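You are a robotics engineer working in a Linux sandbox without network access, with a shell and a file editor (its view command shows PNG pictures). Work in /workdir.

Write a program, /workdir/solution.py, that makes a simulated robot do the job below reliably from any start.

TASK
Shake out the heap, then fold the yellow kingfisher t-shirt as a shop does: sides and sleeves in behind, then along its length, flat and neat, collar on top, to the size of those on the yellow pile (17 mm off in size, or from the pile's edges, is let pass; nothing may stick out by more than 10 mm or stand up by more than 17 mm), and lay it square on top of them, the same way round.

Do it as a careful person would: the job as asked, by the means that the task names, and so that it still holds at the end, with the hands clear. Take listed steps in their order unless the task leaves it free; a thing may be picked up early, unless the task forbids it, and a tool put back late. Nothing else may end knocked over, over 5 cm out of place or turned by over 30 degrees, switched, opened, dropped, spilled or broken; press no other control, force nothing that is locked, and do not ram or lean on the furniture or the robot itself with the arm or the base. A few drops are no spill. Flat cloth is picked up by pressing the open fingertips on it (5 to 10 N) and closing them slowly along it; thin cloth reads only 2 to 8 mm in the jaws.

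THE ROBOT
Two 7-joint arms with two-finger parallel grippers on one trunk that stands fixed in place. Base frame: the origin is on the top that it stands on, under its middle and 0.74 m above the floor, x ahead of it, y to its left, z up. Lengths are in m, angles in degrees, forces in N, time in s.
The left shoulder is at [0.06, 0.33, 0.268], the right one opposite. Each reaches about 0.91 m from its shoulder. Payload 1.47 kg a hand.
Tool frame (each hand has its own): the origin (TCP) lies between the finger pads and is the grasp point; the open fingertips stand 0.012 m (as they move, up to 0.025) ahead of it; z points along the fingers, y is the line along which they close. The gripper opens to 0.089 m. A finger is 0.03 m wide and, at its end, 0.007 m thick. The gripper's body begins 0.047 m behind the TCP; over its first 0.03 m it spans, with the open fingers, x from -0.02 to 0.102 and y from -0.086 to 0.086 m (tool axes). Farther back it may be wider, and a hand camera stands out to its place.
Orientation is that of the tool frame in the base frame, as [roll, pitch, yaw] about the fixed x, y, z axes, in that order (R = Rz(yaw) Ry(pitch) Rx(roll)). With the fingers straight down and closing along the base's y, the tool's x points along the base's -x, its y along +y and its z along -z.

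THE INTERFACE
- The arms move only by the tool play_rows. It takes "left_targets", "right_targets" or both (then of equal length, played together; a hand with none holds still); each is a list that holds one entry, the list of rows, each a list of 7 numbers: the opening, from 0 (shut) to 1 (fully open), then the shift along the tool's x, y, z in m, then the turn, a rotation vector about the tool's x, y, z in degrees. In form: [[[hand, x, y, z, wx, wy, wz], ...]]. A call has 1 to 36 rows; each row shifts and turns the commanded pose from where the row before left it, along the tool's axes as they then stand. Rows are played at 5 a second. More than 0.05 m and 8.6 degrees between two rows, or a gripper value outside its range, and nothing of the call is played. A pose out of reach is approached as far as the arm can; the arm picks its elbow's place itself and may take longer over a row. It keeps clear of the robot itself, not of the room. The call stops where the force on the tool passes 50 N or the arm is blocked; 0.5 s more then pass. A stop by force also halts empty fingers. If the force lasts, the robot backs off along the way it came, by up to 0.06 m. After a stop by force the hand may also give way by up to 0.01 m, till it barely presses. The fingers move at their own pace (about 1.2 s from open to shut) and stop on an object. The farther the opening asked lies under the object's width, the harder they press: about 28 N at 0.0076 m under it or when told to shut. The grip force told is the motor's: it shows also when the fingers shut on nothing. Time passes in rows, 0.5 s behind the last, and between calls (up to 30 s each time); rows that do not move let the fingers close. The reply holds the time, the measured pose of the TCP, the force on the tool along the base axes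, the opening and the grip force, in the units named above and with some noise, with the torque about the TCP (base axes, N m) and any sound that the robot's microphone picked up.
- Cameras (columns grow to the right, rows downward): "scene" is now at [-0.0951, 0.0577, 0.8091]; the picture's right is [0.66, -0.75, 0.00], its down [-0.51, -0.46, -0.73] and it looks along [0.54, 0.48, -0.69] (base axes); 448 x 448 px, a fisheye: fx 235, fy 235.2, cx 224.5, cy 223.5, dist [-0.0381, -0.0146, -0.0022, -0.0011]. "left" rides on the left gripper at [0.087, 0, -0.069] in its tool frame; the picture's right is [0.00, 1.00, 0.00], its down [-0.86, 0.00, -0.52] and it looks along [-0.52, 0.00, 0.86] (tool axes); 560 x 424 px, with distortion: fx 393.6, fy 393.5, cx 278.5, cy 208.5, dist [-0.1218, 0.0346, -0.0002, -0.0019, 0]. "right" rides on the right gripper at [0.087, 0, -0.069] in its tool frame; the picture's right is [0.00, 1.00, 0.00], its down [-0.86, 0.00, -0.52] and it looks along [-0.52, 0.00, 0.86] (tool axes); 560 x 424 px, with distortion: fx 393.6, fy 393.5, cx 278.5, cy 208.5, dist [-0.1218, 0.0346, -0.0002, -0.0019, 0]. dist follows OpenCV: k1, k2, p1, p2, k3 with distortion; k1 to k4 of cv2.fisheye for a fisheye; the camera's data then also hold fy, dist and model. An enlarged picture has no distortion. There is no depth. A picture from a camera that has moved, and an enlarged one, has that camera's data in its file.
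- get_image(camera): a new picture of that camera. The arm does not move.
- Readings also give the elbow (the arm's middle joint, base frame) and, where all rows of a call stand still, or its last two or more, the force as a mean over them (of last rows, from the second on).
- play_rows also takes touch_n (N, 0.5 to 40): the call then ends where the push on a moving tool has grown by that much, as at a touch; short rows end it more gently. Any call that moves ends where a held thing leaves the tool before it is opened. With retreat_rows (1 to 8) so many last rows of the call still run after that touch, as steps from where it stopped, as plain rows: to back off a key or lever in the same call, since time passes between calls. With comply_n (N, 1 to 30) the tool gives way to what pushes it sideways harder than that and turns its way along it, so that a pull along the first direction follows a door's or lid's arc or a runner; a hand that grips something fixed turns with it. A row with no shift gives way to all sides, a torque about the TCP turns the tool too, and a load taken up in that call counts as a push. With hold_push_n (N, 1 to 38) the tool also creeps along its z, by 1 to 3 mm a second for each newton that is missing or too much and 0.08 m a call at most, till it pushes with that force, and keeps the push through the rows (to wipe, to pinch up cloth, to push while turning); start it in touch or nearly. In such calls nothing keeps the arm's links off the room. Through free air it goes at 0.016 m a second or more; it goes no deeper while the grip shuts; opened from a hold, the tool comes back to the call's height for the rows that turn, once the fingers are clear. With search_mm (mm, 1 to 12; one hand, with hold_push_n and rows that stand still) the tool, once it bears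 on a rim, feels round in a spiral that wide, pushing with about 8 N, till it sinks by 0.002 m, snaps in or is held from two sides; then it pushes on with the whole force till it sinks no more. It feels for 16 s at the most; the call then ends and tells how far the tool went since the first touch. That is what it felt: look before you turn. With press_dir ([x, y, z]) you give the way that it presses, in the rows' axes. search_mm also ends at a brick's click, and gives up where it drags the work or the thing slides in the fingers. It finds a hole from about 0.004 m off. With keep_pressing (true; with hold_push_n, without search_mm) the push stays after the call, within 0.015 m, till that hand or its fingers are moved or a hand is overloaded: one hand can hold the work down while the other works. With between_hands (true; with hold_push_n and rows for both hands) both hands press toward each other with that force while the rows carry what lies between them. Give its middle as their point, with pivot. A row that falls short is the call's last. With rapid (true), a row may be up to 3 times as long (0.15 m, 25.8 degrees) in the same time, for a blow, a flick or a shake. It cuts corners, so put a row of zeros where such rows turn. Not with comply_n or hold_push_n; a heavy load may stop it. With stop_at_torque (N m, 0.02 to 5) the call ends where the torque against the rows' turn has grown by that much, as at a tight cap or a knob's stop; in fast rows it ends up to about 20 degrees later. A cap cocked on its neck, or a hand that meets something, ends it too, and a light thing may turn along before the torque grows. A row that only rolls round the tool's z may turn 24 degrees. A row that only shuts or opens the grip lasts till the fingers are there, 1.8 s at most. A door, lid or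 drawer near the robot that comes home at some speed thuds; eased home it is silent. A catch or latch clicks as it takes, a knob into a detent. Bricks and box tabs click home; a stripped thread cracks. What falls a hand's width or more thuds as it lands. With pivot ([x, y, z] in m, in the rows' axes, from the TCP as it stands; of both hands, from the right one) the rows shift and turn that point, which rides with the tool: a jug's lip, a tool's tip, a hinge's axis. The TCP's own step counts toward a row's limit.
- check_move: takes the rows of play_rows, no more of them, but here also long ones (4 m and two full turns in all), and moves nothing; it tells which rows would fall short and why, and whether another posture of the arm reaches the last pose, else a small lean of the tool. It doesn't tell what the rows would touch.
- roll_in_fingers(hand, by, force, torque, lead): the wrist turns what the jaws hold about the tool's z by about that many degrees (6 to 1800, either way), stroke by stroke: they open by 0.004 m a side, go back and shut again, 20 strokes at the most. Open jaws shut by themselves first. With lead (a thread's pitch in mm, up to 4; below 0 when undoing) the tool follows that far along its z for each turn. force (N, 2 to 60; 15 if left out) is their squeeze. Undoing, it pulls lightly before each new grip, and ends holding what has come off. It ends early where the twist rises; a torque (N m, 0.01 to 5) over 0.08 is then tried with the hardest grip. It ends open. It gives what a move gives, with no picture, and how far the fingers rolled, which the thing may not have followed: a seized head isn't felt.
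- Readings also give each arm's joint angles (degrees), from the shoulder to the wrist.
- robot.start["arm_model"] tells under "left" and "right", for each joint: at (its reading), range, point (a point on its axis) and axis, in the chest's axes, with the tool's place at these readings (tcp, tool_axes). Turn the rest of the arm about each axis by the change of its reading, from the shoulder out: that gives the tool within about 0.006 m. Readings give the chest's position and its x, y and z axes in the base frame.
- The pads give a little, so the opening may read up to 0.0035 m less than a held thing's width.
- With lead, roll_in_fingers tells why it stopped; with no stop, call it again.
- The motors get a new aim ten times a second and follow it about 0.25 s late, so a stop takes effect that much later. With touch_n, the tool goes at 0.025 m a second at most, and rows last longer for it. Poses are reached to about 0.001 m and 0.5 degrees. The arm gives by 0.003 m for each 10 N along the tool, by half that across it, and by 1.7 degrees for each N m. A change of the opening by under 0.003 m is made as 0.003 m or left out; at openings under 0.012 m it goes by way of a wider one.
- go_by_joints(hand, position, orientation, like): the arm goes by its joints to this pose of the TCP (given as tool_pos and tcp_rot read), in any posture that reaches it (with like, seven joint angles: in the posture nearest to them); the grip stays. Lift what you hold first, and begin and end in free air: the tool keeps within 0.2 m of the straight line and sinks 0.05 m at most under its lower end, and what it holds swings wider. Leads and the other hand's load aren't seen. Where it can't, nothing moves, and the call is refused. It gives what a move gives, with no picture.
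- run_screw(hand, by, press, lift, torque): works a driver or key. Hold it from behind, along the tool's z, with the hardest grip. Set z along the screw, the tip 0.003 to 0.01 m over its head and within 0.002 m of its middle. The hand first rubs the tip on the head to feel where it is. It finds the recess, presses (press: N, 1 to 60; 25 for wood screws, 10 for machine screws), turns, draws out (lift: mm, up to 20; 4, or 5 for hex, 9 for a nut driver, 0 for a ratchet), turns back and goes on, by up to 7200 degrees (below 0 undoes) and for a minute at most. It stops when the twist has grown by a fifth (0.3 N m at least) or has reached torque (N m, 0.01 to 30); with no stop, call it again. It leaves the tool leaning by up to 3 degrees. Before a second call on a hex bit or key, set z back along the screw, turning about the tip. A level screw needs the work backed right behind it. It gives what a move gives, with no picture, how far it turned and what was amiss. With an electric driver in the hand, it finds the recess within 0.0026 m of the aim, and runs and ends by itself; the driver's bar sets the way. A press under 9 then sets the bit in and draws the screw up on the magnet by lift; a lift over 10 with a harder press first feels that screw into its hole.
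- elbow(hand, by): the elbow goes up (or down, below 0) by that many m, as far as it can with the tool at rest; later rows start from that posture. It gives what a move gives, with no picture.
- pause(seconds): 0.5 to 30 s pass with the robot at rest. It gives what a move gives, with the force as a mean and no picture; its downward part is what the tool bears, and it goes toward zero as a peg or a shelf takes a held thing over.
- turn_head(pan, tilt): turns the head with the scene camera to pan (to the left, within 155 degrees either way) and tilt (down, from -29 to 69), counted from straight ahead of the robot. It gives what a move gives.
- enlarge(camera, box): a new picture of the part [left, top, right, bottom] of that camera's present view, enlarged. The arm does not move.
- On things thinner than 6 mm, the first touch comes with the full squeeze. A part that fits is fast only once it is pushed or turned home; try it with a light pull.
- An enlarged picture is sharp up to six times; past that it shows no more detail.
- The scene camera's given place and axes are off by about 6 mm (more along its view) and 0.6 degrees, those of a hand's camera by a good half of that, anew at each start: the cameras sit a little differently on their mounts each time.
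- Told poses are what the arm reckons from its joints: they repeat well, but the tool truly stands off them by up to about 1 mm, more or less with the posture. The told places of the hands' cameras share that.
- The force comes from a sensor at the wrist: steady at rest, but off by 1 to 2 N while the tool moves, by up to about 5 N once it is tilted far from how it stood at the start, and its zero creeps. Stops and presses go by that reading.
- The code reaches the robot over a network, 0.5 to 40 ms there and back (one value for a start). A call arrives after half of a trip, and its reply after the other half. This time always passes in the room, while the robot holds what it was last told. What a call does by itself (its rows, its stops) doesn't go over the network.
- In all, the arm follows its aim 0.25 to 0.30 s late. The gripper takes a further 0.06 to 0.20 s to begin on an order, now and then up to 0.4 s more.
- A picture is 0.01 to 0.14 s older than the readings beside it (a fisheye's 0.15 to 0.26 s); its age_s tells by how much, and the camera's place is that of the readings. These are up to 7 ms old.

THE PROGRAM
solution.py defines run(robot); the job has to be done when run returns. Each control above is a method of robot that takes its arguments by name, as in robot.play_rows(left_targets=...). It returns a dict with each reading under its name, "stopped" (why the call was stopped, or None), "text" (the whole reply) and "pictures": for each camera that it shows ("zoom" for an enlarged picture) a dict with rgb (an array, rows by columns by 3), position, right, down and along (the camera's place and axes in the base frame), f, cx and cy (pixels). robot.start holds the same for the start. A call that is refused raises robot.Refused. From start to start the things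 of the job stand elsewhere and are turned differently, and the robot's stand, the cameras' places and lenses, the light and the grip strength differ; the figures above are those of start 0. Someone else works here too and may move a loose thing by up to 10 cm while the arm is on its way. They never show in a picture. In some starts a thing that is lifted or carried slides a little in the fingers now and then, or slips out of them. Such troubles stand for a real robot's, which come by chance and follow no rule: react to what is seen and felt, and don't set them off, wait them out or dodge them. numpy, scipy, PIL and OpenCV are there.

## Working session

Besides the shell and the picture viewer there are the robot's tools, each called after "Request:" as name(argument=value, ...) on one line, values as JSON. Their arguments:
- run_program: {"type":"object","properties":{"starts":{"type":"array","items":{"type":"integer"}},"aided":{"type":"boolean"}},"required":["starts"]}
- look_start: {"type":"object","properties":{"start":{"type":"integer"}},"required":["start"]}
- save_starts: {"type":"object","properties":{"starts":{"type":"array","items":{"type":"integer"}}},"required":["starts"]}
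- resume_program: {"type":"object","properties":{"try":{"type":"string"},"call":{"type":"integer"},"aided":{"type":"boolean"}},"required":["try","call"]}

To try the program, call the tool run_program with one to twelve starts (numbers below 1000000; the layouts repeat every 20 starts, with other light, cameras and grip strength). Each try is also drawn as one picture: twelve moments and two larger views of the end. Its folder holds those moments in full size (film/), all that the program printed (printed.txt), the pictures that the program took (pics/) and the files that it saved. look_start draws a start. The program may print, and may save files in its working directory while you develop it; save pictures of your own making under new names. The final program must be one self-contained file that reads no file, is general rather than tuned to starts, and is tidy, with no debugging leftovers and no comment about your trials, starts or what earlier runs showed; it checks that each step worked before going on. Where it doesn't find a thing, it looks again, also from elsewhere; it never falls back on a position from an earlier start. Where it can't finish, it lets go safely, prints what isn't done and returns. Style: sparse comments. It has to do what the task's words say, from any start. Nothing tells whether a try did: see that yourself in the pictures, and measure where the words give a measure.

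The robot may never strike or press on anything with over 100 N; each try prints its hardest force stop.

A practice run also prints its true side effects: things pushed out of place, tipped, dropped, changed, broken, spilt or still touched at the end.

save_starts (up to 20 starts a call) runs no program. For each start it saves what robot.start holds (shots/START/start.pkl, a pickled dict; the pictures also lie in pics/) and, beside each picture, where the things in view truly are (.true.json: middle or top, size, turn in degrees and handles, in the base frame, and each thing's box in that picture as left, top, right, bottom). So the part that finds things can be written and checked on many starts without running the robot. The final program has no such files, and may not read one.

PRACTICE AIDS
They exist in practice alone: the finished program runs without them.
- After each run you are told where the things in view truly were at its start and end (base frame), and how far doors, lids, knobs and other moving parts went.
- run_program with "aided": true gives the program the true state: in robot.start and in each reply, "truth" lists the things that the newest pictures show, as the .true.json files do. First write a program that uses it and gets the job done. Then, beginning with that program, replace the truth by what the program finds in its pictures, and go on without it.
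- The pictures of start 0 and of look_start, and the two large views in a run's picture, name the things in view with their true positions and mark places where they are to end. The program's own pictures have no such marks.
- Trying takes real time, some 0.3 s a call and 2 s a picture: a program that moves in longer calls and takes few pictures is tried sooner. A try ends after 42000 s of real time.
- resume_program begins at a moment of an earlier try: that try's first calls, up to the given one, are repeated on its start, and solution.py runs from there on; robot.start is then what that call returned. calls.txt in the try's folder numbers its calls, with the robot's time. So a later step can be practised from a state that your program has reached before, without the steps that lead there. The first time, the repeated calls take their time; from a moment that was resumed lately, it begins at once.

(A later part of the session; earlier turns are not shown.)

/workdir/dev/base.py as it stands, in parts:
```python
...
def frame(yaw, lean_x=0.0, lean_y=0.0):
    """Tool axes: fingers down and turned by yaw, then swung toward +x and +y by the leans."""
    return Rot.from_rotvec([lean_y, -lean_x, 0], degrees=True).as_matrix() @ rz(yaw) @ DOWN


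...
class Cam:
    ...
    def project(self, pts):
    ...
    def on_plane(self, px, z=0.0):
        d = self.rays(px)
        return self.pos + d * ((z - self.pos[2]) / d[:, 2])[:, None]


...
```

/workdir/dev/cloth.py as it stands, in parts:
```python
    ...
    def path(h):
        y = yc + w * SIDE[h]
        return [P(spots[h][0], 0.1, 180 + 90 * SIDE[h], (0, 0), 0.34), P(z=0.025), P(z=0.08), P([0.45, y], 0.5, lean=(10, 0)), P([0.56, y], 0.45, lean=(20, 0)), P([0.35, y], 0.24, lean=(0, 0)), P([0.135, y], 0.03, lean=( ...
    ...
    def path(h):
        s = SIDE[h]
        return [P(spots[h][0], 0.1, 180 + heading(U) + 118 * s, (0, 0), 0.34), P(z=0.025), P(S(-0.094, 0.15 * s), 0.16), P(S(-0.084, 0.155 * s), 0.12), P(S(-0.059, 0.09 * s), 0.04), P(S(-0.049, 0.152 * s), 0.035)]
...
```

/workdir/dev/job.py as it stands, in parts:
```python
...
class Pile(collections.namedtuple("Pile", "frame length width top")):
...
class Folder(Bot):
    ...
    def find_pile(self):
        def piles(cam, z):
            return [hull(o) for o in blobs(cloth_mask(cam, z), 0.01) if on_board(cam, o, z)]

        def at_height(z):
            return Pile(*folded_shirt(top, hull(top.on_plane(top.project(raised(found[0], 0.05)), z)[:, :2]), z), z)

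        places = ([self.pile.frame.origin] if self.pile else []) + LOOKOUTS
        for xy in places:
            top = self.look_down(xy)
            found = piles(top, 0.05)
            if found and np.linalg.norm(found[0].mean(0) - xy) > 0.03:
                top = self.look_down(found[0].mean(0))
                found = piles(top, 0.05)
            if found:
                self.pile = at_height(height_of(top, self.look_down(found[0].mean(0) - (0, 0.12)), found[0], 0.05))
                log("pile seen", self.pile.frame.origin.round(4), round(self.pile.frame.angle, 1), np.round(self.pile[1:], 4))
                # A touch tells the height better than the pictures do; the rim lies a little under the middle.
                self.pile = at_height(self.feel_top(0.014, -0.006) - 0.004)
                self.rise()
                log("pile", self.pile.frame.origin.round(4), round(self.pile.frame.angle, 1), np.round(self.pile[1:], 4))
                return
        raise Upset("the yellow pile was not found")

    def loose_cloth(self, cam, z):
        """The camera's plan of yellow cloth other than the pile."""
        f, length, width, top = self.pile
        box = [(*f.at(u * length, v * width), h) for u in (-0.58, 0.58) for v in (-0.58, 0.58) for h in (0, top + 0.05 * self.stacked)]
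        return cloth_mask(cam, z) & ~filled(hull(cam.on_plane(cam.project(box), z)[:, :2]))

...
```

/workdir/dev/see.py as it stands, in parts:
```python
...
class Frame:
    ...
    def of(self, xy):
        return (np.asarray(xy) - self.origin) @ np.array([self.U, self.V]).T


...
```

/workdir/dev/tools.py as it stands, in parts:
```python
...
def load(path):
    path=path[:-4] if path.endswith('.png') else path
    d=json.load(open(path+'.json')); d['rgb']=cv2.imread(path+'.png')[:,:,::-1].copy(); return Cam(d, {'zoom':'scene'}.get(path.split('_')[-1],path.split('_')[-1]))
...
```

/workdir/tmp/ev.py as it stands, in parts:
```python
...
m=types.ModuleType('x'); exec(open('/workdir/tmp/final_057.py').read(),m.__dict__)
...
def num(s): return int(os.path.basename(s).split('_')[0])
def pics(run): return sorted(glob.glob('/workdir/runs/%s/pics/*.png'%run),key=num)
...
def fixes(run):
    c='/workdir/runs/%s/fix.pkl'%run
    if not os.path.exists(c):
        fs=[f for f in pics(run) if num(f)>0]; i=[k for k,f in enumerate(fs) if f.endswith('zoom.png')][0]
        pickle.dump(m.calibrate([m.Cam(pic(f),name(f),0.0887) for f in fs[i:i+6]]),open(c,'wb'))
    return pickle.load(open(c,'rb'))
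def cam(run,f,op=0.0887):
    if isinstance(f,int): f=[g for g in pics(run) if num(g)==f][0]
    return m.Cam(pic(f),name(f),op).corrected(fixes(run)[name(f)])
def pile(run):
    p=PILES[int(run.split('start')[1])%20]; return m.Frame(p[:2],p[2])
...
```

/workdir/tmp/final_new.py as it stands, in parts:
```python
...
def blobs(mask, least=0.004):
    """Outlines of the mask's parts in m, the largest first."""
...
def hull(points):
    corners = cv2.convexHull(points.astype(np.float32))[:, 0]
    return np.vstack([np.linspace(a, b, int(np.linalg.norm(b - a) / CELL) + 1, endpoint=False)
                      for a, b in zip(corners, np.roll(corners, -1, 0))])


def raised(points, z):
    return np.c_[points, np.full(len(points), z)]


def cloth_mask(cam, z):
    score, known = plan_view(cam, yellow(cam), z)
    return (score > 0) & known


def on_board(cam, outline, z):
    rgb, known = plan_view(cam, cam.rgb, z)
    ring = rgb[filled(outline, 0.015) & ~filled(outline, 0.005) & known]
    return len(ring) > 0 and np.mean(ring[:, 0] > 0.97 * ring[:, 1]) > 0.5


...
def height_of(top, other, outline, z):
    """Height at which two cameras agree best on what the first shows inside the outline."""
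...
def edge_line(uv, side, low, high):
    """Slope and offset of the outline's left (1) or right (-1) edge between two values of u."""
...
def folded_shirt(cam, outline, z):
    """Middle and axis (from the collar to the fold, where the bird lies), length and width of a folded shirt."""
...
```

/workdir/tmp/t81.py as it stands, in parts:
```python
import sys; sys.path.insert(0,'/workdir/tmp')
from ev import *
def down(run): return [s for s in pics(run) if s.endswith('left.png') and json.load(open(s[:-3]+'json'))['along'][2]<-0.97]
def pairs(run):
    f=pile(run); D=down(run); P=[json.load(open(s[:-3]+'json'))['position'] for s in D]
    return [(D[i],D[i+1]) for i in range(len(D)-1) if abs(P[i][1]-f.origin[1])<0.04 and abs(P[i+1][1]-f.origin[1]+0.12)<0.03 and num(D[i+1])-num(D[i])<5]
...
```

Request:
run_program(starts=[1102,1101,1014,1103])

```text
start 1102: the program ran to its end; ended at 48 s after 35 calls; force stops 0; side effects: none; picture: runs/061_start1102/film.png
truly, at the start (base frame, m): yellow kingfisher t-shirt middle [0.281, 0.093, 0.032], its own corners (two of the hem, then the upper outer ends) [[0.285, 0.014, 0.001], [0.276, 0.086, 0.001], [0.379, 0.142, 0.001], [0.204, 0.038, 0.001]], the middle of its top edge [0.303, 0.177, 0.005], 21% lying open; folded yellow t-shirt middle [0.366, 0.402, 0.043], turned 95.0 degrees; folded yellow t-shirt middle [0.354, 0.394, 0.022], turned 93.0 degrees; shirt ware board middle [0.361, 0.397, 0.006], turned 94.0 degrees
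truly, at the end (base frame, m): yellow kingfisher t-shirt middle [0.281, 0.093, 0.032], its own corners (two of the hem, then the upper outer ends) [[0.285, 0.014, 0.001], [0.276, 0.086, 0.001], [0.379, 0.142, 0.001], [0.204, 0.038, 0.001]], the middle of its top edge [0.303, 0.177, 0.005], 21% lying open; folded yellow t-shirt middle [0.366, 0.402, 0.043], turned 95.0 degrees; folded yellow t-shirt middle [0.354, 0.394, 0.022], turned 93.0 degrees; shirt ware board middle [0.361, 0.397, 0.006], turned 94.0 degrees

start 1101: the program ran to its end; ended at 45 s after 34 calls; force stops 0; side effects: none; picture: runs/061_start1101/film.png
truly, at the start (base frame, m): yellow kingfisher t-shirt middle [0.299, 0.087, 0.032], its own corners (two of the hem, then the upper outer ends) [[0.295, 0.166, 0.001], [0.304, 0.094, 0.001], [0.201, 0.038, 0.001], [0.376, 0.142, 0.001]], the middle of its top edge [0.277, 0.003, 0.005], 20% lying open; folded yellow t-shirt middle [0.341, 0.427, 0.043], turned 96.0 degrees; folded yellow t-shirt middle [0.33, 0.418, 0.022], turned 94.0 degrees; shirt ware board middle [0.337, 0.422, 0.006], turned 95.0 degrees
truly, at the end (base frame, m): yellow kingfisher t-shirt middle [0.299, 0.087, 0.032], its own corners (two of the hem, then the upper outer ends) [[0.295, 0.166, 0.001], [0.304, 0.094, 0.001], [0.201, 0.038, 0.001], [0.376, 0.142, 0.001]], the middle of its top edge [0.277, 0.003, 0.005], 20% lying open; folded yellow t-shirt middle [0.342, 0.427, 0.043], turned 96.0 degrees; folded yellow t-shirt middle [0.33, 0.418, 0.022], turned 94.0 degrees; shirt ware board middle [0.337, 0.422, 0.006], turned 95.0 degrees

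start 1014: the program ran to its end; ended at 51 s after 40 calls; force stops 0; side effects: none; picture: runs/061_start1014/film.png
truly, at the start (base frame, m): yellow kingfisher t-shirt middle [0.281, 0.093, 0.032], its own corners (two of the hem, then the upper outer ends) [[0.285, 0.014, 0.001], [0.276, 0.086, 0.001], [0.379, 0.142, 0.001], [0.204, 0.038, 0.001]], the middle of its top edge [0.303, 0.177, 0.005], 21% lying open; folded yellow t-shirt middle [0.337, 0.412, 0.043], turned 81.0 degrees; folded yellow t-shirt middle [0.327, 0.415, 0.022], turned 78.0 degrees; shirt ware board middle [0.331, 0.408, 0.006], turned 79.0 degrees
truly, at the end (base frame, m): yellow kingfisher t-shirt middle [0.281, 0.093, 0.032], its own corners (two of the hem, then the upper outer ends) [[0.285, 0.014, 0.001], [0.276, 0.086, 0.001], [0.379, 0.142, 0.001], [0.204, 0.038, 0.001]], the middle of its top edge [0.303, 0.177, 0.005], 21% lying open; folded yellow t-shirt middle [0.337, 0.412, 0.043], turned 81.0 degrees; folded yellow t-shirt middle [0.327, 0.415, 0.022], turned 78.0 degrees; shirt ware board middle [0.331, 0.408, 0.006], turned 79.0 degrees

start 1103: the program ran to its end; ended at 49 s after 37 calls; force stops 0; side effects: none; picture: runs/061_start1103/film.png
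truly, at the start (base frame, m): yellow kingfisher t-shirt middle [0.281, 0.093, 0.032], its own corners (two of the hem, then the upper outer ends) [[0.285, 0.014, 0.001], [0.276, 0.086, 0.001], [0.379, 0.142, 0.001], [0.204, 0.038, 0.001]], the middle of its top edge [0.303, 0.177, 0.005], 21% lying open; folded yellow t-shirt middle [0.34, 0.417, 0.043], turned 104.0 degrees; folded yellow t-shirt middle [0.33, 0.405, 0.022], turned 102.0 degrees; shirt ware board middle [0.336, 0.412, 0.006], turned 103.0 degrees
truly, at the end (base frame, m): yellow kingfisher t-shirt middle [0.281, 0.093, 0.032], its own corners (two of the hem, then the upper outer ends) [[0.285, 0.014, 0.001], [0.276, 0.086, 0.001], [0.379, 0.142, 0.001], [0.204, 0.038, 0.001]], the middle of its top edge [0.303, 0.177, 0.005], 21% lying open; folded yellow t-shirt middle [0.34, 0.417, 0.043], turned 104.0 degrees; folded yellow t-shirt middle [0.33, 0.405, 0.022], turned 102.0 degrees; shirt ware board middle [0.336, 0.412, 0.006], turned 103.0 degrees
```

```bash
cd /workdir && cp tmp/final_058.py solution.py; for d in runs/061_*; do echo $d; grep -E "^pile|^##|^    l" $d/log.txt | cut -c1-100 | awk '/^##/{printf "%s ",$0; next}{print}'; done
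```

```text
runs/061_start1014
pile seen [0.3369 0.4101] -9.5 [0.2188 0.18   0.051 ]
## felt 0.075 t=37.6 real=39      l [0.3659, 0.405, 0.0993] [170.0, 0.0, -0.0] F [0.1, -0.1, 0.1] op 0.014 0.1 elb 0.024 
## felt 0.073 t=38.3 real=40      l [0.3666, 0.405, 0.0981] [171.0, 0.0, 0.0] F [0.0, 0.1, 0.0] op 0.0135 0.1 elb 0.0249 
## felt 0.071 t=39.1 real=41      l [0.3667, 0.405, 0.0957] [170.0, 0.0, 0.0] F [0.1, 0.1, 0.1] op 0.0135 0.1 elb 0.027 
## felt 0.069 t=39.8 real=41      l [0.3668, 0.4055, 0.094] [170.0, 0.0, -0.0] F [0.2, 0.2, 0.1] op 0.014 0.1 elb 0.0289 
## felt 0.067 t=40.6 real=42      l [0.3658, 0.4055, 0.0916] [171.0, -0.0, -0.0] F [0.3, 0.1, 0.4] op 0.014 0.0 elb 0.0318 
## felt 0.065 t=41.3 real=43      l [0.3667, 0.4046, 0.091] [170.0, 0.0, -0.0] F [0.0, 0.1, 0.1] op 0.014 0.0 elb 0.0318 
## felt 0.063 t=42.1 real=43      l [0.3668, 0.4053, 0.0877] [171.0, 0.0, 0.0] F [0.3, 0.2, 0.1] op 0.014 0.1 elb 0.035 
## felt 0.061 t=42.9 real=44      l [0.3659, 0.4055, 0.0852] [170.0, 0.0, 0.0] F [0.2, 0.0, 0.3] op 0.014 0.1 elb 0.0362 
## felt 0.059 t=43.6 real=45      l [0.367, 0.4051, 0.0843] [170.0, 0.0, -0.0] F [0.0, 0.2, 0.1] op 0.014 0.1 elb 0.038 
## felt 0.057 t=44.4 real=45      l [0.3664, 0.4051, 0.082] [171.0, -0.0, -0.0] F [0.1, 0.2, 0.1] op 0.014 0.1 elb 0.0411 
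## felt 0.055 t=45.1 real=46      l [0.3664, 0.405, 0.0799] [170.0, 0.0, -0.0] F [0.2, 0.2, -0.1] op 0.014 0.1 elb 0.0411 
## felt 0.053 t=45.9 real=47      l [0.3666, 0.4049, 0.079] [171.0, 0.0, 0.0] F [0.1, 0.3, 0.2] op 0.014 0.0 elb 0.042 
## felt 0.051 t=46.6 real=49      l [0.3667, 0.4062, 0.0759] [171.0, -0.0, -0.0] F [-0.2, 0.4, 1.1] op 0.014 0.1 elb 0.047 
## felt 0.049 t=47.4 real=50      l [0.3663, 0.4052, 0.074] [171.0, 0.0, 0.0] F [-0.6, 0.2, 3.6] op 0.014 0.1 elb 0.0479 
## felt 0.047 t=48.1 real=52      l [0.3664, 0.4053, 0.0735] [171.0, 0.0, 0.0] F [-1.4, 0.3, 5.9] op 0.0135 0.1 elb 0.0479 
pile [0.3367 0.4101] -9.5 [0.2229 0.1834 0.043 ]
## found t=49.4 real=55      l [0.3805, 0.4041, 0.1791] [170.0, 0.0, -0.0] F [0.5, 0.0, 0.3] op 0.014 0.1 elb -0.0119 
## survey t=50.5 real=58      l [0.3998, 0.4703, 0.3006] [180.0, 0.0, -0.0] F [0.0, 0.0, -0.1] op 0.014 0.1 elb 0.0049 
## surveyed t=50.5 real=58      l [0.3998, 0.4703, 0.3006] [180.0, 0.0, -0.0] F [0.0, 0.0, -0.1] op 0.014 0.1 elb 0.0049 
runs/061_start1101
pile seen [0.3431 0.4256] 6.0 [0.2208 0.1811 0.041 ]
## felt 0.065 t=36.7 real=40      l [0.3729, 0.4292, 0.0905] [186.0, -0.0, 0.0] F [-0.1, -0.1, 0.3] op 0.0141 0.0 elb 0.0459 
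## felt 0.063 t=37.4 real=41      l [0.3728, 0.4286, 0.0874] [186.0, 0.0, 0.0] F [-0.3, 0.1, 0.2] op 0.0141 0.0 elb 0.0481 
## felt 0.061 t=38.1 real=42      l [0.3729, 0.4287, 0.0863] [186.0, 0.0, 0.0] F [-0.1, -0.1, 0.5] op 0.0141 0.0 elb 0.0491 
## felt 0.059 t=38.9 real=42      l [0.373, 0.4292, 0.084] [186.0, 0.0, -0.0] F [-0.1, 0.0, 0.4] op 0.0141 0.1 elb 0.051 
## felt 0.057 t=39.6 real=43      l [0.373, 0.428, 0.0818] [186.0, 0.0, -0.0] F [-0.1, 0.1, 0.4] op 0.0141 0.0 elb 0.0532 
## felt 0.055 t=40.4 real=43      l [0.3729, 0.4292, 0.0797] [186.0, 0.0, 0.0] F [-0.3, -0.1, 0.5] op 0.0141 0.1 elb 0.055 
## felt 0.053 t=41.1 real=45      l [0.3729, 0.4282, 0.0789] [186.0, -0.0, 0.0] F [-0.9, 0.1, 1.7] op 0.0141 0.0 elb 0.0572 
## felt 0.051 t=41.8 real=47      l [0.3731, 0.4291, 0.0756] [186.0, 0.0, 0.0] F [-0.8, -0.1, 0.8] op 0.0141 0.1 elb 0.059 
## felt 0.049 t=42.6 real=49      l [0.3731, 0.4287, 0.0755] [186.0, 0.0, 0.0] F [-2.4, 0.1, 5.2] op 0.0137 0.1 elb 0.059 
pile [0.3432 0.4254] 6.0 [0.2187 0.1793 0.045 ]
## found t=43.8 real=51      l [0.3883, 0.4284, 0.1795] [186.0, 0.0, 0.0] F [0.0, -0.3, -0.1] op 0.0141 0.1 elb 0.0041 
## survey t=44.9 real=54      l [0.4003, 0.4702, 0.2998] [180.0, -0.0, 0.0] F [-0.1, -0.3, 0.2] op 0.0141 0.0 elb 0.0049 
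## surveyed t=44.9 real=54      l [0.4003, 0.4702, 0.2998] [180.0, -0.0, 0.0] F [-0.1, -0.3, 0.2] op 0.0141 0.0 elb 0.0049 
runs/061_start1102
pile seen [0.365  0.4009] 5.7 [0.2203 0.1806 0.042 ]
## felt 0.066 t=38.2 real=41      l [0.3948, 0.404, 0.0914] [186.0, -0.0, -0.0] F [-0.4, -0.1, -0.6] op 0.0144 0.0 elb 0.0599 
## felt 0.064 t=38.9 real=41      l [0.3949, 0.4041, 0.0889] [185.0, -0.0, 0.0] F [-0.1, 0.0, -0.1] op 0.0144 0.1 elb 0.0619 
## felt 0.062 t=39.7 real=42      l [0.3953, 0.4041, 0.0867] [185.0, -0.0, -0.0] F [0.1, 0.0, 0.0] op 0.0144 0.0 elb 0.064 
## felt 0.060 t=40.4 real=43      l [0.3948, 0.403, 0.0855] [186.0, -0.0, -0.0] F [0.1, 0.2, 0.0] op 0.0144 0.1 elb 0.064 
## felt 0.058 t=41.1 real=43      l [0.3948, 0.4039, 0.0831] [186.0, 0.0, 0.0] F [0.0, 0.0, 0.0] op 0.0144 0.1 elb 0.065 
## felt 0.056 t=41.9 real=44      l [0.3946, 0.404, 0.0809] [185.0, -0.0, -0.0] F [0.0, -0.1, 0.0] op 0.0144 0.0 elb 0.0679 
## felt 0.054 t=42.6 real=45      l [0.395, 0.404, 0.0786] [186.0, -0.0, 0.0] F [0.0, 0.0, 0.2] op 0.0144 0.0 elb 0.0697 
## felt 0.052 t=43.4 real=47      l [0.3951, 0.4041, 0.0776] [185.0, 0.0, -0.0] F [0.0, 0.1, 0.2] op 0.0144 0.1 elb 0.0709 
## felt 0.050 t=44.2 real=49      l [0.3948, 0.4041, 0.0751] [186.0, 0.0, 0.0] F [-1.5, -0.2, 3.4] op 0.0144 0.0 elb 0.0731 
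## felt 0.048 t=44.9 real=51      l [0.3947, 0.404, 0.0741] [186.0, 0.0, 0.0] F [-1.3, -0.3, 4.6] op 0.0144 0.0 elb 0.074 
pile [0.3649 0.4009] 5.7 [0.2193 0.1797 0.044 ]
## found t=46.2 real=53      l [0.394, 0.4039, 0.1795] [186.0, 0.0, -0.0] F [-0.3, 0.1, -0.1] op 0.0144 0.0 elb 0.0019 
## survey t=47.3 real=56      l [0.3998, 0.4705, 0.2998] [180.0, 0.0, -0.0] F [-0.4, -0.2, -0.2] op 0.0144 0.0 elb 0.0039 
## surveyed t=47.3 real=56      l [0.3998, 0.4705, 0.2998] [180.0, 0.0, -0.0] F [-0.4, -0.2, -0.2] op 0.0144 0.0 elb 0.0039 
runs/061_start1103
pile seen [0.3406 0.4167] 14.4 [0.2202 0.1808 0.047 ]
## felt 0.071 t=37.5 real=41      l [0.3703, 0.4245, 0.0962] [195.0, 0.0, 0.0] F [-0.1, 0.0, -0.4] op 0.0137 0.1 elb 0.0362 
## felt 0.069 t=38.3 real=41      l [0.3691, 0.4236, 0.0941] [194.0, 0.0, 0.0] F [-0.1, 0.3, 0.1] op 0.0137 0.0 elb 0.0362 
## felt 0.067 t=39.1 real=42      l [0.3703, 0.4249, 0.0919] [194.0, -0.0, -0.0] F [-0.1, -0.3, -0.1] op 0.0137 0.0 elb 0.0418 
## felt 0.065 t=39.9 real=43      l [0.3698, 0.4236, 0.0899] [195.0, -0.0, 0.0] F [0.1, 0.0, 0.1] op 0.0137 0.3 elb 0.0421 
## felt 0.063 t=40.7 real=44      l [0.3697, 0.4249, 0.0881] [194.0, 0.0, -0.0] F [0.3, 0.2, -0.2] op 0.0137 0.1 elb 0.042 
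## felt 0.061 t=41.5 real=44      l [0.3696, 0.4234, 0.0855] [194.0, -0.0, 0.0] F [0.0, -0.4, -0.1] op 0.0137 0.0 elb 0.0462 
## felt 0.059 t=42.3 real=45      l [0.3693, 0.4245, 0.084] [194.0, -0.0, -0.0] F [-0.2, -0.3, 0.0] op 0.0137 0.0 elb 0.0472 
## felt 0.057 t=43.1 real=46      l [0.3695, 0.4236, 0.0818] [194.0, -0.0, 0.0] F [-0.1, -0.2, -0.1] op 0.0137 0.1 elb 0.0489 
## felt 0.055 t=43.8 real=47      l [0.3702, 0.4246, 0.0804] [195.0, 0.0, 0.0] F [-0.2, -0.1, -0.1] op 0.0137 0.1 elb 0.0488 
## felt 0.053 t=44.6 real=48      l [0.3696, 0.4242, 0.0785] [194.0, -0.0, -0.0] F [0.1, 0.6, 0.8] op 0.0137 0.6 elb 0.052 
## felt 0.051 t=45.4 real=49      l [0.3697, 0.4238, 0.0762] [194.0, 0.0, 0.0] F [-0.8, -0.3, 2.1] op 0.0137 0.0 elb 0.0539 
## felt 0.049 t=46.1 real=51      l [0.3695, 0.4241, 0.0752] [194.0, 0.0, 0.0] F [-1.0, -0.4, 3.5] op 0.0137 0.1 elb 0.055 
pile [0.3407 0.4167] 14.2 [0.2211 0.1816 0.045 ]
## found t=47.4 real=54      l [0.3867, 0.4239, 0.1795] [194.0, 0.0, 0.0] F [0.2, 0.4, -0.3] op 0.0137 0.1 elb -0.0001 
## survey t=48.6 real=57      l [0.4001, 0.4704, 0.2999] [180.0, 0.0, 0.0] F [0.2, 0.3, -0.3] op 0.0137 0.1 elb 0.0038 
## surveyed t=48.6 real=57      l [0.4001, 0.4704, 0.2999] [180.0, 0.0, 0.0] F [0.2, 0.3, -0.3] op 0.0137 0.1 elb 0.0038 
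```

```bash
cd /workdir && sed -i 's/self.feel_top(0.014, -0.006) - 0.004/self.feel_top(0.014, -0.006) - 0.002/' dev/job.py && cat > tmp/t82.py <<'EOF'
import sys,math; sys.path.insert(0,'/workdir/tmp')
from t81 import *
rows=[]
for r in sorted(glob.glob('/workdir/runs/05[5789]_*')+glob.glob('/workdir/runs/049_*')):
    run=os.path.basename(r); P=pics(run); pf=pile(run)
    tops=[s for s in down(run) if abs(json.load(open(s[:-3]+'json'))['position'][1]-pf.origin[1])<0.03]
    firsts=[a for a,b in pairs(run)]
    for t in [t for t in tops if t not in firsts and num(t)>100]:
      try:
        Z=[s for s in P if s.endswith('zoom.png') and num(s)<num(t)]
        a,b=[p for p in pairs(run) if num(p[0])<num(t)][-1]
        Z=[s for s in Z if num(s)>num(b)]
        if len(Z)<4: continue
        top=cam(run,a); found=[m.hull(o) for o in m.blobs(m.cloth_mask(top,0.05),0.01) if m.on_board(top,o,0.05)]
        z=m.height_of(top,cam(run,b),found[0],0.05)
        pl=m.Pile(*m.folded_shirt(top,m.hull(top.on_plane(top.project(m.raised(found[0],0.05)),z)[:,:2]),z),z)
        job=types.SimpleNamespace(pile=pl,stacked=False); loose=lambda c,z:m.Folder.loose_cloth(job,c,z)
        c=cam(run,Z[-4]); o=m.blobs(loose(c,0.01))[0]; f,L,W=m.folded_shirt(c,m.hull(o),0.01)
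        foldslope=math.degrees(-m.edge_line(f.of(m.hull(o))[:,::-1],1,-0.07,0.07)[0])
        c=cam(run,Z[-2]); h=m.blobs(loose(c,0.1))[0]
        tw=math.degrees(m.edge_line(f.of(h)[:,::-1],-1,-0.06,0.06)[0])
        c=cam(run,t); o=[o for o in m.blobs(m.cloth_mask(c,0.068),0.01) if np.linalg.norm(o.mean(0)-pf.origin)<0.1][0]
        g,L2,W2=m.folded_shirt(c,m.hull(o),0.068); du,dv=1000*pl.frame.of(g.origin)
        rows.append((tw,pl.frame.angle,f.angle,foldslope,z*1000,g.angle-pl.frame.angle,du,dv))
        print(run,num(t),'twist %5.1f pile %5.1f shirt %5.1f foldslope %4.1f z %2.0f -> turn %5.1f du %5.1f dv %5.1f'%rows[-1])
      except Exception as e: print(run,num(t),'x',repr(e))
R=np.array(rows); np.save('/workdir/tmp/tw.npy',R)
print(R.mean(0).round(1),R.std(0).round(1)); print(np.corrcoef(R.T)[5:].round(2))
EOF
python3 tmp/t82.py
```

```text
049_start720 209 twist  -6.1 pile  -4.3 shirt  -9.3 foldslope  0.1 z 44 -> turn  -3.5 du  -5.1 dv   2.4
049_start721 228 twist  -1.3 pile   5.2 shirt  -2.1 foldslope -0.1 z 46 -> turn  -2.2 du  -4.2 dv  -1.0
049_start723 210 twist  -0.6 pile  13.9 shirt  -4.1 foldslope  0.2 z 43 -> turn   0.5 du  -6.5 dv  -3.2
049_start724 226 twist  15.8 pile  -5.0 shirt  -2.7 foldslope  1.4 z 47 -> turn  -1.3 du   1.3 dv   5.3
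049_start727 228 twist   1.5 pile  -0.1 shirt  -7.0 foldslope -0.3 z 46 -> turn  -1.7 du   0.1 dv   2.1
049_start734 211 twist  -1.1 pile  -9.2 shirt  -7.5 foldslope -0.2 z 45 -> turn  -1.6 du  -4.4 dv  -1.2
055_start829 230 twist  -7.1 pile   5.9 shirt  -2.0 foldslope -0.9 z 51 -> turn   1.1 du   0.7 dv   4.5
055_start830 224 twist  -4.8 pile  -5.6 shirt -10.0 foldslope -1.0 z 45 -> turn  -1.7 du   2.2 dv   1.5
055_start831 211 twist   5.0 pile  -0.4 shirt  -4.9 foldslope  0.0 z 48 -> turn  -0.2 du  -1.4 dv   2.8
055_start833 224 twist  11.0 pile   3.1 shirt   3.1 foldslope  0.3 z 46 -> turn   2.0 du  -1.3 dv   9.3
055_start835 226 twist   1.2 pile   5.5 shirt  -9.9 foldslope  0.0 z 46 -> turn   1.9 du   3.3 dv   1.3
055_start836 205 twist  -0.2 pile  -6.5 shirt  -2.2 foldslope  0.0 z 43 -> turn   0.9 du  -4.9 dv   5.0
057_start900 205 twist   6.2 pile  -2.4 shirt  -3.2 foldslope  0.0 z 42 -> turn   0.1 du   7.0 dv  -1.1
057_start901 225 twist   5.3 pile   5.7 shirt  -3.9 foldslope -0.7 z 44 -> turn  -2.2 du   3.5 dv   1.0
057_start902 211 twist   0.8 pile   5.2 shirt  -7.7 foldslope -0.1 z 48 -> turn   3.2 du   1.7 dv   2.5
057_start903 213 twist   5.1 pile  13.9 shirt  -3.8 foldslope -1.2 z 49 -> turn  -0.7 du  -0.0 dv   0.3
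057_start905 228 twist   2.8 pile   3.7 shirt   1.1 foldslope -0.0 z 47 -> turn   0.9 du   5.2 dv   1.4
057_start906 210 twist  -9.7 pile  -4.5 shirt  -6.1 foldslope -0.6 z 47 -> turn   2.4 du   3.1 dv   9.5
057_start906 567 twist  -1.5 pile  -4.7 shirt  -6.5 foldslope  0.9 z 47 -> turn   2.2 du -10.1 dv   2.8
057_start908 206 twist  -5.0 pile  -3.2 shirt  -6.8 foldslope -0.3 z 46 -> turn   0.1 du   3.7 dv   2.8
057_start912 993 twist  -2.8 pile  -2.8 shirt  -5.2 foldslope  0.0 z 46 -> turn   0.5 du   0.0 dv   7.0
057_start913 225 twist   1.0 pile   2.2 shirt  -6.0 foldslope  0.7 z 42 -> turn   1.8 du   0.4 dv   2.1
057_start917 226 twist  -0.1 pile  -0.5 shirt  -5.5 foldslope -0.0 z 45 -> turn   2.2 du  -6.1 dv   7.0
057_start918 242 twist  -5.0 pile   5.7 shirt  -3.1 foldslope  0.4 z 46 -> turn   0.5 du   3.4 dv   2.6
057_start919 250 twist   7.5 pile   0.1 shirt  -7.4 foldslope  2.8 z 47 -> turn  -0.6 du  -1.9 dv  -6.4
058_start1000 213 twist   7.5 pile  -3.5 shirt  -9.7 foldslope  0.0 z 46 -> turn  -2.5 du   1.6 dv  -0.5
058_start1004 230 twist   6.5 pile  -5.6 shirt  -7.9 foldslope  0.0 z 49 -> turn  -1.2 du   0.5 dv   0.7
058_start1006 210 twist  -7.9 pile  -2.3 shirt  -9.2 foldslope  0.0 z 44 -> turn   2.3 du   2.1 dv   1.8
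058_start1007 237 twist   8.0 pile   0.1 shirt   0.6 foldslope  0.0 z 41 -> turn   0.0 du   5.0 dv   0.9
058_start1009 228 twist   2.9 pile   6.3 shirt  -3.4 foldslope -0.0 z 50 -> turn   1.5 du   3.6 dv   0.6
058_start1010 229 twist   3.9 pile  -5.9 shirt  -8.4 foldslope -0.2 z 48 -> turn   0.2 du  -1.3 dv  -0.5
058_start1011 211 twist  -1.7 pile  -0.4 shirt  -0.9 foldslope -0.1 z 46 -> turn   0.5 du   3.0 dv   1.2
058_start1012 228 twist   2.5 pile  -1.4 shirt  -0.0 foldslope  0.0 z 49 -> turn  -1.9 du   0.1 dv   2.7
058_start1014 213 twist  -4.2 pile  -9.3 shirt  -4.4 foldslope  0.1 z 49 -> turn  -2.5 du  -4.8 dv  -2.2
058_start1015 225 twist  -1.3 pile   5.2 shirt  -4.4 foldslope  0.0 z 47 -> turn   1.1 du   4.7 dv   6.1
058_start1016 208 twist  13.1 pile  -6.3 shirt  -9.5 foldslope  0.0 z 46 -> turn   1.1 du  -0.2 dv   0.2
058_start1019 213 twist  -4.2 pile   0.4 shirt  -3.9 foldslope -0.8 z 49 -> turn   2.3 du  -3.8 dv   5.8
059_start1101 221 twist  10.1 pile   5.8 shirt  -2.3 foldslope  0.0 z 41 -> turn  -1.2 du   0.5 dv  -2.3
059_start1102 207 twist  -0.9 pile   6.1 shirt  -6.3 foldslope  1.3 z 37 -> turn   3.8 du -22.5 dv  10.6
059_start1102 616 twist  -5.1 pile   7.2 shirt  -7.0 foldslope  1.4 z 40 -> turn   4.6 du  -4.6 dv   4.7
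059_start1103 209 twist   2.1 pile  14.4 shirt  -0.4 foldslope -0.7 z 44 -> turn  -2.7 du  -1.3 dv  -0.0
059_start1105 226 twist  -5.2 pile   5.5 shirt  -3.0 foldslope -0.4 z 48 -> turn  -1.3 du  -2.1 dv   2.4
059_start1108 215 twist  -1.8 pile  -2.9 shirt  -8.4 foldslope  0.0 z 48 -> turn  -0.1 du  -3.4 dv  -1.3
059_start1113 239 twist   8.0 pile   3.6 shirt   0.3 foldslope  0.1 z 48 -> turn  -4.4 du   3.6 dv  -1.4
059_start1117 270 twist   6.8 pile   0.2 shirt  -2.1 foldslope -0.0 z 46 -> turn  -2.2 du  -7.0 dv   0.5
059_start1118 225 twist   5.8 pile   6.7 shirt  -0.7 foldslope  1.0 z 46 -> turn   0.5 du   1.4 dv  -0.0
[ 1.4  1.  -4.6  0.1 45.8  0.1 -0.8  2. ] [5.7 5.8 3.3 0.7 2.8 2.  4.9 3.4]
[[-0.26  0.14 -0.14  0.23 -0.22  1.   -0.18  0.53]
 [ 0.17  0.01  0.16 -0.31  0.32 -0.18  1.   -0.23]
 [-0.28 -0.04  0.09 -0.08 -0.12  0.53 -0.23  1.  ]]
```

```bash
cd /workdir && python3 dev/strip.py && python3 -m py_compile solution.py && cp solution.py tmp/final_062.py && cp dev/job.py tmp/job_062.py && diff tmp/final_058.py solution.py
```

```text
1298 lines; longest 141
787a788,790
>         def at_height(z):
>             return Pile(*folded_shirt(top, hull(top.on_plane(top.project(raised(found[0], 0.05)), z)[:, :2]), z), z)
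> 
796,797c799,802
<                 z = height_of(top, self.look_down(found[0].mean(0) - (0, 0.12)), found[0], 0.05)
<                 self.pile = Pile(*folded_shirt(top, hull(top.on_plane(top.project(raised(found[0], 0.05)), z)[:, :2]), z), z)
---
>                 self.pile = at_height(height_of(top, self.look_down(found[0].mean(0) - (0, 0.12)), found[0], 0.05))
>                 # A touch tells the height better than the pictures do; the rim lies a little under the middle.
>                 self.pile = at_height(self.feel_top(0.014, -0.006) - 0.002)
>                 self.rise()
1208,1209c1213,1214
<     def feel_top(self, gap):
<         """Lowers the left hand onto the shirt on the pile; gives the height of its tips."""
---
>     def feel_top(self, gap, lowest=0.006):
>         """Lowers the left hand onto the pile or the shirt on it; gives the height of its tips."""
1215c1220
<         while self.force("left")[2] < rest + 4 and z > self.pile.top + 0.006:
---
>         while self.force("left")[2] < rest + 4 and z > self.pile.top + lowest:
```

Request:
run_program(starts=[1200,1201,1202,1203,1206,1207,1209,1212,1213,1214,1217,1219])

```text
start 1200: the program ran to its end; ended at 385 s after 217 calls; force stops 0; side effects: none; picture: runs/062_start1200/film.png
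truly, at the start (base frame, m): yellow kingfisher t-shirt middle [0.281, 0.093, 0.032], its own corners (two of the hem, then the upper outer ends) [[0.285, 0.014, 0.001], [0.276, 0.086, 0.001], [0.379, 0.142, 0.001], [0.204, 0.038, 0.001]], the middle of its top edge [0.303, 0.177, 0.005], 21% lying open; folded yellow t-shirt middle [0.368, 0.393, 0.043], turned 86.0 degrees; folded yellow t-shirt middle [0.358, 0.394, 0.022], turned 84.0 degrees; shirt ware board middle [0.363, 0.389, 0.006], turned 85.0 degrees
truly, at the end (base frame, m): yellow kingfisher t-shirt middle [0.375, 0.393, 0.064], its own corners (two of the hem, then the upper outer ends) [[0.288, 0.396, 0.06], [0.267, 0.444, 0.06], [0.406, 0.36, 0.061], [0.371, 0.453, 0.073]], the middle of its top edge [0.256, 0.405, 0.055], 27% lying open; folded yellow t-shirt middle [0.368, 0.393, 0.043], turned 86.0 degrees; folded yellow t-shirt middle [0.358, 0.394, 0.022], turned 84.0 degrees; shirt ware board middle [0.363, 0.389, 0.006], turned 85.0 degrees

start 1201: the program ran to its end; ended at 419 s after 222 calls; force stops 0; side effects: none; picture: runs/062_start1201/film.png
truly, at the start (base frame, m): yellow kingfisher t-shirt middle [0.299, 0.087, 0.032], its own corners (two of the hem, then the upper outer ends) [[0.295, 0.166, 0.001], [0.304, 0.094, 0.001], [0.201, 0.038, 0.001], [0.376, 0.142, 0.001]], the middle of its top edge [0.277, 0.003, 0.005], 20% lying open; folded yellow t-shirt middle [0.341, 0.427, 0.043], turned 96.0 degrees; folded yellow t-shirt middle [0.33, 0.418, 0.022], turned 94.0 degrees; shirt ware board middle [0.337, 0.422, 0.006], turned 95.0 degrees
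truly, at the end (base frame, m): yellow kingfisher t-shirt middle [0.361, 0.434, 0.065], its own corners (two of the hem, then the upper outer ends) [[0.28, 0.415, 0.062], [0.26, 0.445, 0.062], [0.395, 0.407, 0.067], [0.332, 0.493, 0.071]], the middle of its top edge [0.235, 0.428, 0.055], 28% lying open; folded yellow t-shirt middle [0.341, 0.427, 0.043], turned 96.0 degrees; folded yellow t-shirt middle [0.329, 0.418, 0.022], turned 94.0 degrees; shirt ware board middle [0.337, 0.422, 0.006], turned 95.0 degrees

start 1202: the program ran to its end; ended at 388 s after 208 calls; force stops 0; side effects: none; picture: runs/062_start1202/film.png
truly, at the start (base frame, m): yellow kingfisher t-shirt middle [0.281, 0.093, 0.032], its own corners (two of the hem, then the upper outer ends) [[0.285, 0.014, 0.001], [0.276, 0.086, 0.001], [0.379, 0.142, 0.001], [0.204, 0.038, 0.001]], the middle of its top edge [0.303, 0.177, 0.005], 21% lying open; folded yellow t-shirt middle [0.365, 0.402, 0.043], turned 95.0 degrees; folded yellow t-shirt middle [0.353, 0.394, 0.022], turned 93.0 degrees; shirt ware board middle [0.361, 0.397, 0.006], turned 94.0 degrees
truly, at the end (base frame, m): yellow kingfisher t-shirt middle [0.382, 0.403, 0.064], its own corners (two of the hem, then the upper outer ends) [[0.304, 0.398, 0.059], [0.272, 0.426, 0.063], [0.419, 0.365, 0.063], [0.362, 0.46, 0.071]], the middle of its top edge [0.257, 0.413, 0.056], 27% lying open; folded yellow t-shirt middle [0.365, 0.402, 0.043], turned 95.0 degrees; folded yellow t-shirt middle [0.353, 0.395, 0.022], turned 93.0 degrees; shirt ware board middle [0.361, 0.397, 0.006], turned 94.0 degrees

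start 1203: the program ran to its end; ended at 433 s after 248 calls; force stops 0; side effects: none; picture: runs/062_start1203/film.png
truly, at the start (base frame, m): yellow kingfisher t-shirt middle [0.281, 0.093, 0.032], its own corners (two of the hem, then the upper outer ends) [[0.285, 0.014, 0.001], [0.276, 0.086, 0.001], [0.379, 0.142, 0.001], [0.204, 0.038, 0.001]], the middle of its top edge [0.303, 0.177, 0.005], 21% lying open; folded yellow t-shirt middle [0.34, 0.417, 0.043], turned 104.0 degrees; folded yellow t-shirt middle [0.33, 0.405, 0.022], turned 102.0 degrees; shirt ware board middle [0.336, 0.411, 0.006], turned 103.0 degrees
truly, at the end (base frame, m): yellow kingfisher t-shirt middle [0.352, 0.417, 0.064], its own corners (two of the hem, then the upper outer ends) [[0.272, 0.388, 0.062], [0.251, 0.409, 0.063], [0.377, 0.368, 0.062], [0.312, 0.437, 0.067]], the middle of its top edge [0.237, 0.414, 0.055], 27% lying open; folded yellow t-shirt middle [0.34, 0.417, 0.043], turned 104.0 degrees; folded yellow t-shirt middle [0.33, 0.405, 0.022], turned 102.0 degrees; shirt ware board middle [0.336, 0.411, 0.006], turned 103.0 degrees

start 1206: the program ran to its end; ended at 387 s after 215 calls; force stops 0; side effects: none; picture: runs/062_start1206/film.png
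truly, at the start (base frame, m): yellow kingfisher t-shirt middle [0.281, 0.093, 0.032], its own corners (two of the hem, then the upper outer ends) [[0.285, 0.014, 0.001], [0.276, 0.086, 0.001], [0.379, 0.142, 0.001], [0.204, 0.038, 0.001]], the middle of its top edge [0.303, 0.177, 0.005], 21% lying open; folded yellow t-shirt middle [0.358, 0.394, 0.043], turned 86.0 degrees; folded yellow t-shirt middle [0.348, 0.394, 0.022], turned 84.0 degrees; shirt ware board middle [0.352, 0.39, 0.006], turned 85.0 degrees
truly, at the end (base frame, m): yellow kingfisher t-shirt middle [0.374, 0.387, 0.064], its own corners (two of the hem, then the upper outer ends) [[0.294, 0.389, 0.059], [0.266, 0.439, 0.064], [0.411, 0.341, 0.063], [0.363, 0.439, 0.069]], the middle of its top edge [0.257, 0.407, 0.065], 27% lying open; folded yellow t-shirt middle [0.358, 0.394, 0.043], turned 86.0 degrees; folded yellow t-shirt middle [0.348, 0.394, 0.022], turned 84.0 degrees; shirt ware board middle [0.352, 0.39, 0.006], turned 85.0 degrees

start 1207: the program ran to its end; ended at 426 s after 228 calls; force stops 0; side effects: none; picture: runs/062_start1207/film.png
truly, at the start (base frame, m): yellow kingfisher t-shirt middle [0.299, 0.087, 0.032], its own corners (two of the hem, then the upper outer ends) [[0.295, 0.166, 0.001], [0.304, 0.094, 0.001], [0.201, 0.038, 0.001], [0.376, 0.142, 0.001]], the middle of its top edge [0.277, 0.003, 0.005], 20% lying open; folded yellow t-shirt middle [0.362, 0.412, 0.043], turned 90.0 degrees; folded yellow t-shirt middle [0.352, 0.409, 0.022], turned 88.0 degrees; shirt ware board middle [0.357, 0.407, 0.006], turned 89.0 degrees
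truly, at the end (base frame, m): yellow kingfisher t-shirt middle [0.365, 0.415, 0.065], its own corners (two of the hem, then the upper outer ends) [[0.272, 0.41, 0.062], [0.256, 0.435, 0.057], [0.4, 0.394, 0.065], [0.34, 0.462, 0.069]], the middle of its top edge [0.245, 0.426, 0.057], 26% lying open; folded yellow t-shirt middle [0.362, 0.412, 0.043], turned 90.0 degrees; folded yellow t-shirt middle [0.352, 0.409, 0.022], turned 88.0 degrees; shirt ware board middle [0.357, 0.407, 0.006], turned 89.0 degrees

start 1209: the program ran to its end; ended at 428 s after 226 calls; force stops 0; side effects: none; picture: runs/062_start1209/film.png
truly, at the start (base frame, m): yellow kingfisher t-shirt middle [0.299, 0.087, 0.032], its own corners (two of the hem, then the upper outer ends) [[0.295, 0.166, 0.001], [0.304, 0.094, 0.001], [0.201, 0.038, 0.001], [0.376, 0.142, 0.001]], the middle of its top edge [0.277, 0.003, 0.005], 20% lying open; folded yellow t-shirt middle [0.334, 0.427, 0.043], turned 96.0 degrees; folded yellow t-shirt middle [0.322, 0.418, 0.022], turned 93.0 degrees; shirt ware board middle [0.329, 0.422, 0.006], turned 95.0 degrees
truly, at the end (base frame, m): yellow kingfisher t-shirt middle [0.356, 0.428, 0.065], its own corners (two of the hem, then the upper outer ends) [[0.267, 0.394, 0.057], [0.256, 0.444, 0.058], [0.395, 0.409, 0.062], [0.347, 0.487, 0.072]], the middle of its top edge [0.23, 0.415, 0.055], 28% lying open; folded yellow t-shirt middle [0.334, 0.427, 0.043], turned 96.0 degrees; folded yellow t-shirt middle [0.322, 0.418, 0.022], turned 93.0 degrees; shirt ware board middle [0.329, 0.422, 0.006], turned 95.0 degrees

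start 1212: the program ran to its end; ended at 508 s after 284 calls; force stops 1, the hardest at 73 N; side effects: none; picture: runs/062_start1212/film.png
truly, at the start (base frame, m): yellow kingfisher t-shirt middle [0.299, 0.087, 0.032], its own corners (two of the hem, then the upper outer ends) [[0.295, 0.166, 0.001], [0.304, 0.094, 0.001], [0.201, 0.038, 0.001], [0.376, 0.142, 0.001]], the middle of its top edge [0.277, 0.003, 0.005], 20% lying open; folded yellow t-shirt middle [0.358, 0.388, 0.043], turned 88.0 degrees; folded yellow t-shirt middle [0.348, 0.387, 0.022], turned 85.0 degrees; shirt ware board middle [0.353, 0.384, 0.006], turned 87.0 degrees
truly, at the end (base frame, m): yellow kingfisher t-shirt middle [0.376, 0.384, 0.064], its own corners (two of the hem, then the upper outer ends) [[0.297, 0.388, 0.065], [0.265, 0.42, 0.06], [0.404, 0.344, 0.062], [0.373, 0.445, 0.068]], the middle of its top edge [0.255, 0.381, 0.055], 28% lying open; folded yellow t-shirt middle [0.358, 0.388, 0.043], turned 88.0 degrees; folded yellow t-shirt middle [0.348, 0.387, 0.022], turned 85.0 degrees; shirt ware board middle [0.353, 0.384, 0.006], turned 87.0 degrees

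start 1213: the program ran to its end; ended at 459 s after 244 calls; force stops 1, the hardest at 59 N; side effects: none; picture: runs/062_start1213/film.png
truly, at the start (base frame, m): yellow kingfisher t-shirt middle [0.299, 0.087, 0.032], its own corners (two of the hem, then the upper outer ends) [[0.295, 0.166, 0.001], [0.304, 0.094, 0.001], [0.201, 0.038, 0.001], [0.376, 0.142, 0.001]], the middle of its top edge [0.277, 0.003, 0.005], 20% lying open; folded yellow t-shirt middle [0.338, 0.424, 0.043], turned 94.0 degrees; folded yellow t-shirt middle [0.326, 0.418, 0.022], turned 91.0 degrees; shirt ware board middle [0.333, 0.419, 0.006], turned 93.0 degrees
truly, at the end (base frame, m): yellow kingfisher t-shirt middle [0.354, 0.428, 0.064], its own corners (two of the hem, then the upper outer ends) [[0.27, 0.412, 0.06], [0.261, 0.45, 0.067], [0.367, 0.38, 0.063], [0.33, 0.483, 0.067]], the middle of its top edge [0.232, 0.426, 0.055], 28% lying open; folded yellow t-shirt middle [0.338, 0.424, 0.043], turned 94.0 degrees; folded yellow t-shirt middle [0.326, 0.418, 0.022], turned 91.0 degrees; shirt ware board middle [0.333, 0.419, 0.006], turned 93.0 degrees

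start 1214: the program ran to its end; ended at 385 s after 210 calls; force stops 0; side effects: none; picture: runs/062_start1214/film.png
truly, at the start (base frame, m): yellow kingfisher t-shirt middle [0.281, 0.093, 0.032], its own corners (two of the hem, then the upper outer ends) [[0.285, 0.014, 0.001], [0.276, 0.086, 0.001], [0.379, 0.142, 0.001], [0.204, 0.038, 0.001]], the middle of its top edge [0.303, 0.177, 0.005], 21% lying open; folded yellow t-shirt middle [0.337, 0.412, 0.043], turned 81.0 degrees; folded yellow t-shirt middle [0.327, 0.415, 0.022], turned 78.0 degrees; shirt ware board middle [0.331, 0.408, 0.006], turned 79.0 degrees
truly, at the end (base frame, m): yellow kingfisher t-shirt middle [0.349, 0.411, 0.065], its own corners (two of the hem, then the upper outer ends) [[0.272, 0.425, 0.059], [0.249, 0.463, 0.066], [0.38, 0.368, 0.063], [0.335, 0.463, 0.069]], the middle of its top edge [0.232, 0.446, 0.055], 27% lying open; folded yellow t-shirt middle [0.337, 0.412, 0.043], turned 81.0 degrees; folded yellow t-shirt middle [0.328, 0.415, 0.022], turned 78.0 degrees; shirt ware board middle [0.331, 0.408, 0.006], turned 79.0 degrees

start 1217: the program ran to its end; ended at 441 s after 241 calls; force stops 0; side effects: none; picture: runs/062_start1217/film.png
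truly, at the start (base frame, m): yellow kingfisher t-shirt middle [0.299, 0.087, 0.032], its own corners (two of the hem, then the upper outer ends) [[0.295, 0.166, 0.001], [0.304, 0.094, 0.001], [0.201, 0.038, 0.001], [0.376, 0.142, 0.001]], the middle of its top edge [0.277, 0.003, 0.005], 20% lying open; folded yellow t-shirt middle [0.337, 0.408, 0.043], turned 91.0 degrees; folded yellow t-shirt middle [0.327, 0.405, 0.022], turned 88.0 degrees; shirt ware board middle [0.332, 0.404, 0.006], turned 90.0 degrees
truly, at the end (base frame, m): yellow kingfisher t-shirt middle [0.355, 0.412, 0.064], its own corners (two of the hem, then the upper outer ends) [[0.277, 0.408, 0.059], [0.268, 0.434, 0.063], [0.385, 0.405, 0.06], [0.341, 0.466, 0.073]], the middle of its top edge [0.226, 0.412, 0.055], 29% lying open; folded yellow t-shirt middle [0.337, 0.408, 0.043], turned 91.0 degrees; folded yellow t-shirt middle [0.327, 0.405, 0.022], turned 88.0 degrees; shirt ware board middle [0.332, 0.404, 0.006], turned 90.0 degrees

start 1219: the program ran to its end; ended at 462 s after 251 calls; force stops 0; side effects: none; picture: runs/062_start1219/film.png
truly, at the start (base frame, m): yellow kingfisher t-shirt middle [0.281, 0.093, 0.032], its own corners (two of the hem, then the upper outer ends) [[0.285, 0.014, 0.001], [0.276, 0.086, 0.001], [0.379, 0.142, 0.001], [0.204, 0.038, 0.001]], the middle of its top edge [0.303, 0.177, 0.005], 21% lying open; folded yellow t-shirt middle [0.339, 0.413, 0.043], turned 91.0 degrees; folded yellow t-shirt middle [0.329, 0.409, 0.022], turned 88.0 degrees; shirt ware board middle [0.334, 0.408, 0.006], turned 89.0 degrees
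truly, at the end (base frame, m): yellow kingfisher t-shirt middle [0.35, 0.414, 0.064], its own corners (two of the hem, then the upper outer ends) [[0.268, 0.403, 0.061], [0.265, 0.439, 0.066], [0.357, 0.382, 0.066], [0.347, 0.48, 0.07]], the middle of its top edge [0.23, 0.412, 0.055], 28% lying open; folded yellow t-shirt middle [0.339, 0.413, 0.043], turned 91.0 degrees; folded yellow t-shirt middle [0.329, 0.409, 0.022], turned 88.0 degrees; shirt ware board middle [0.334, 0.408, 0.006], turned 89.0 degrees
```

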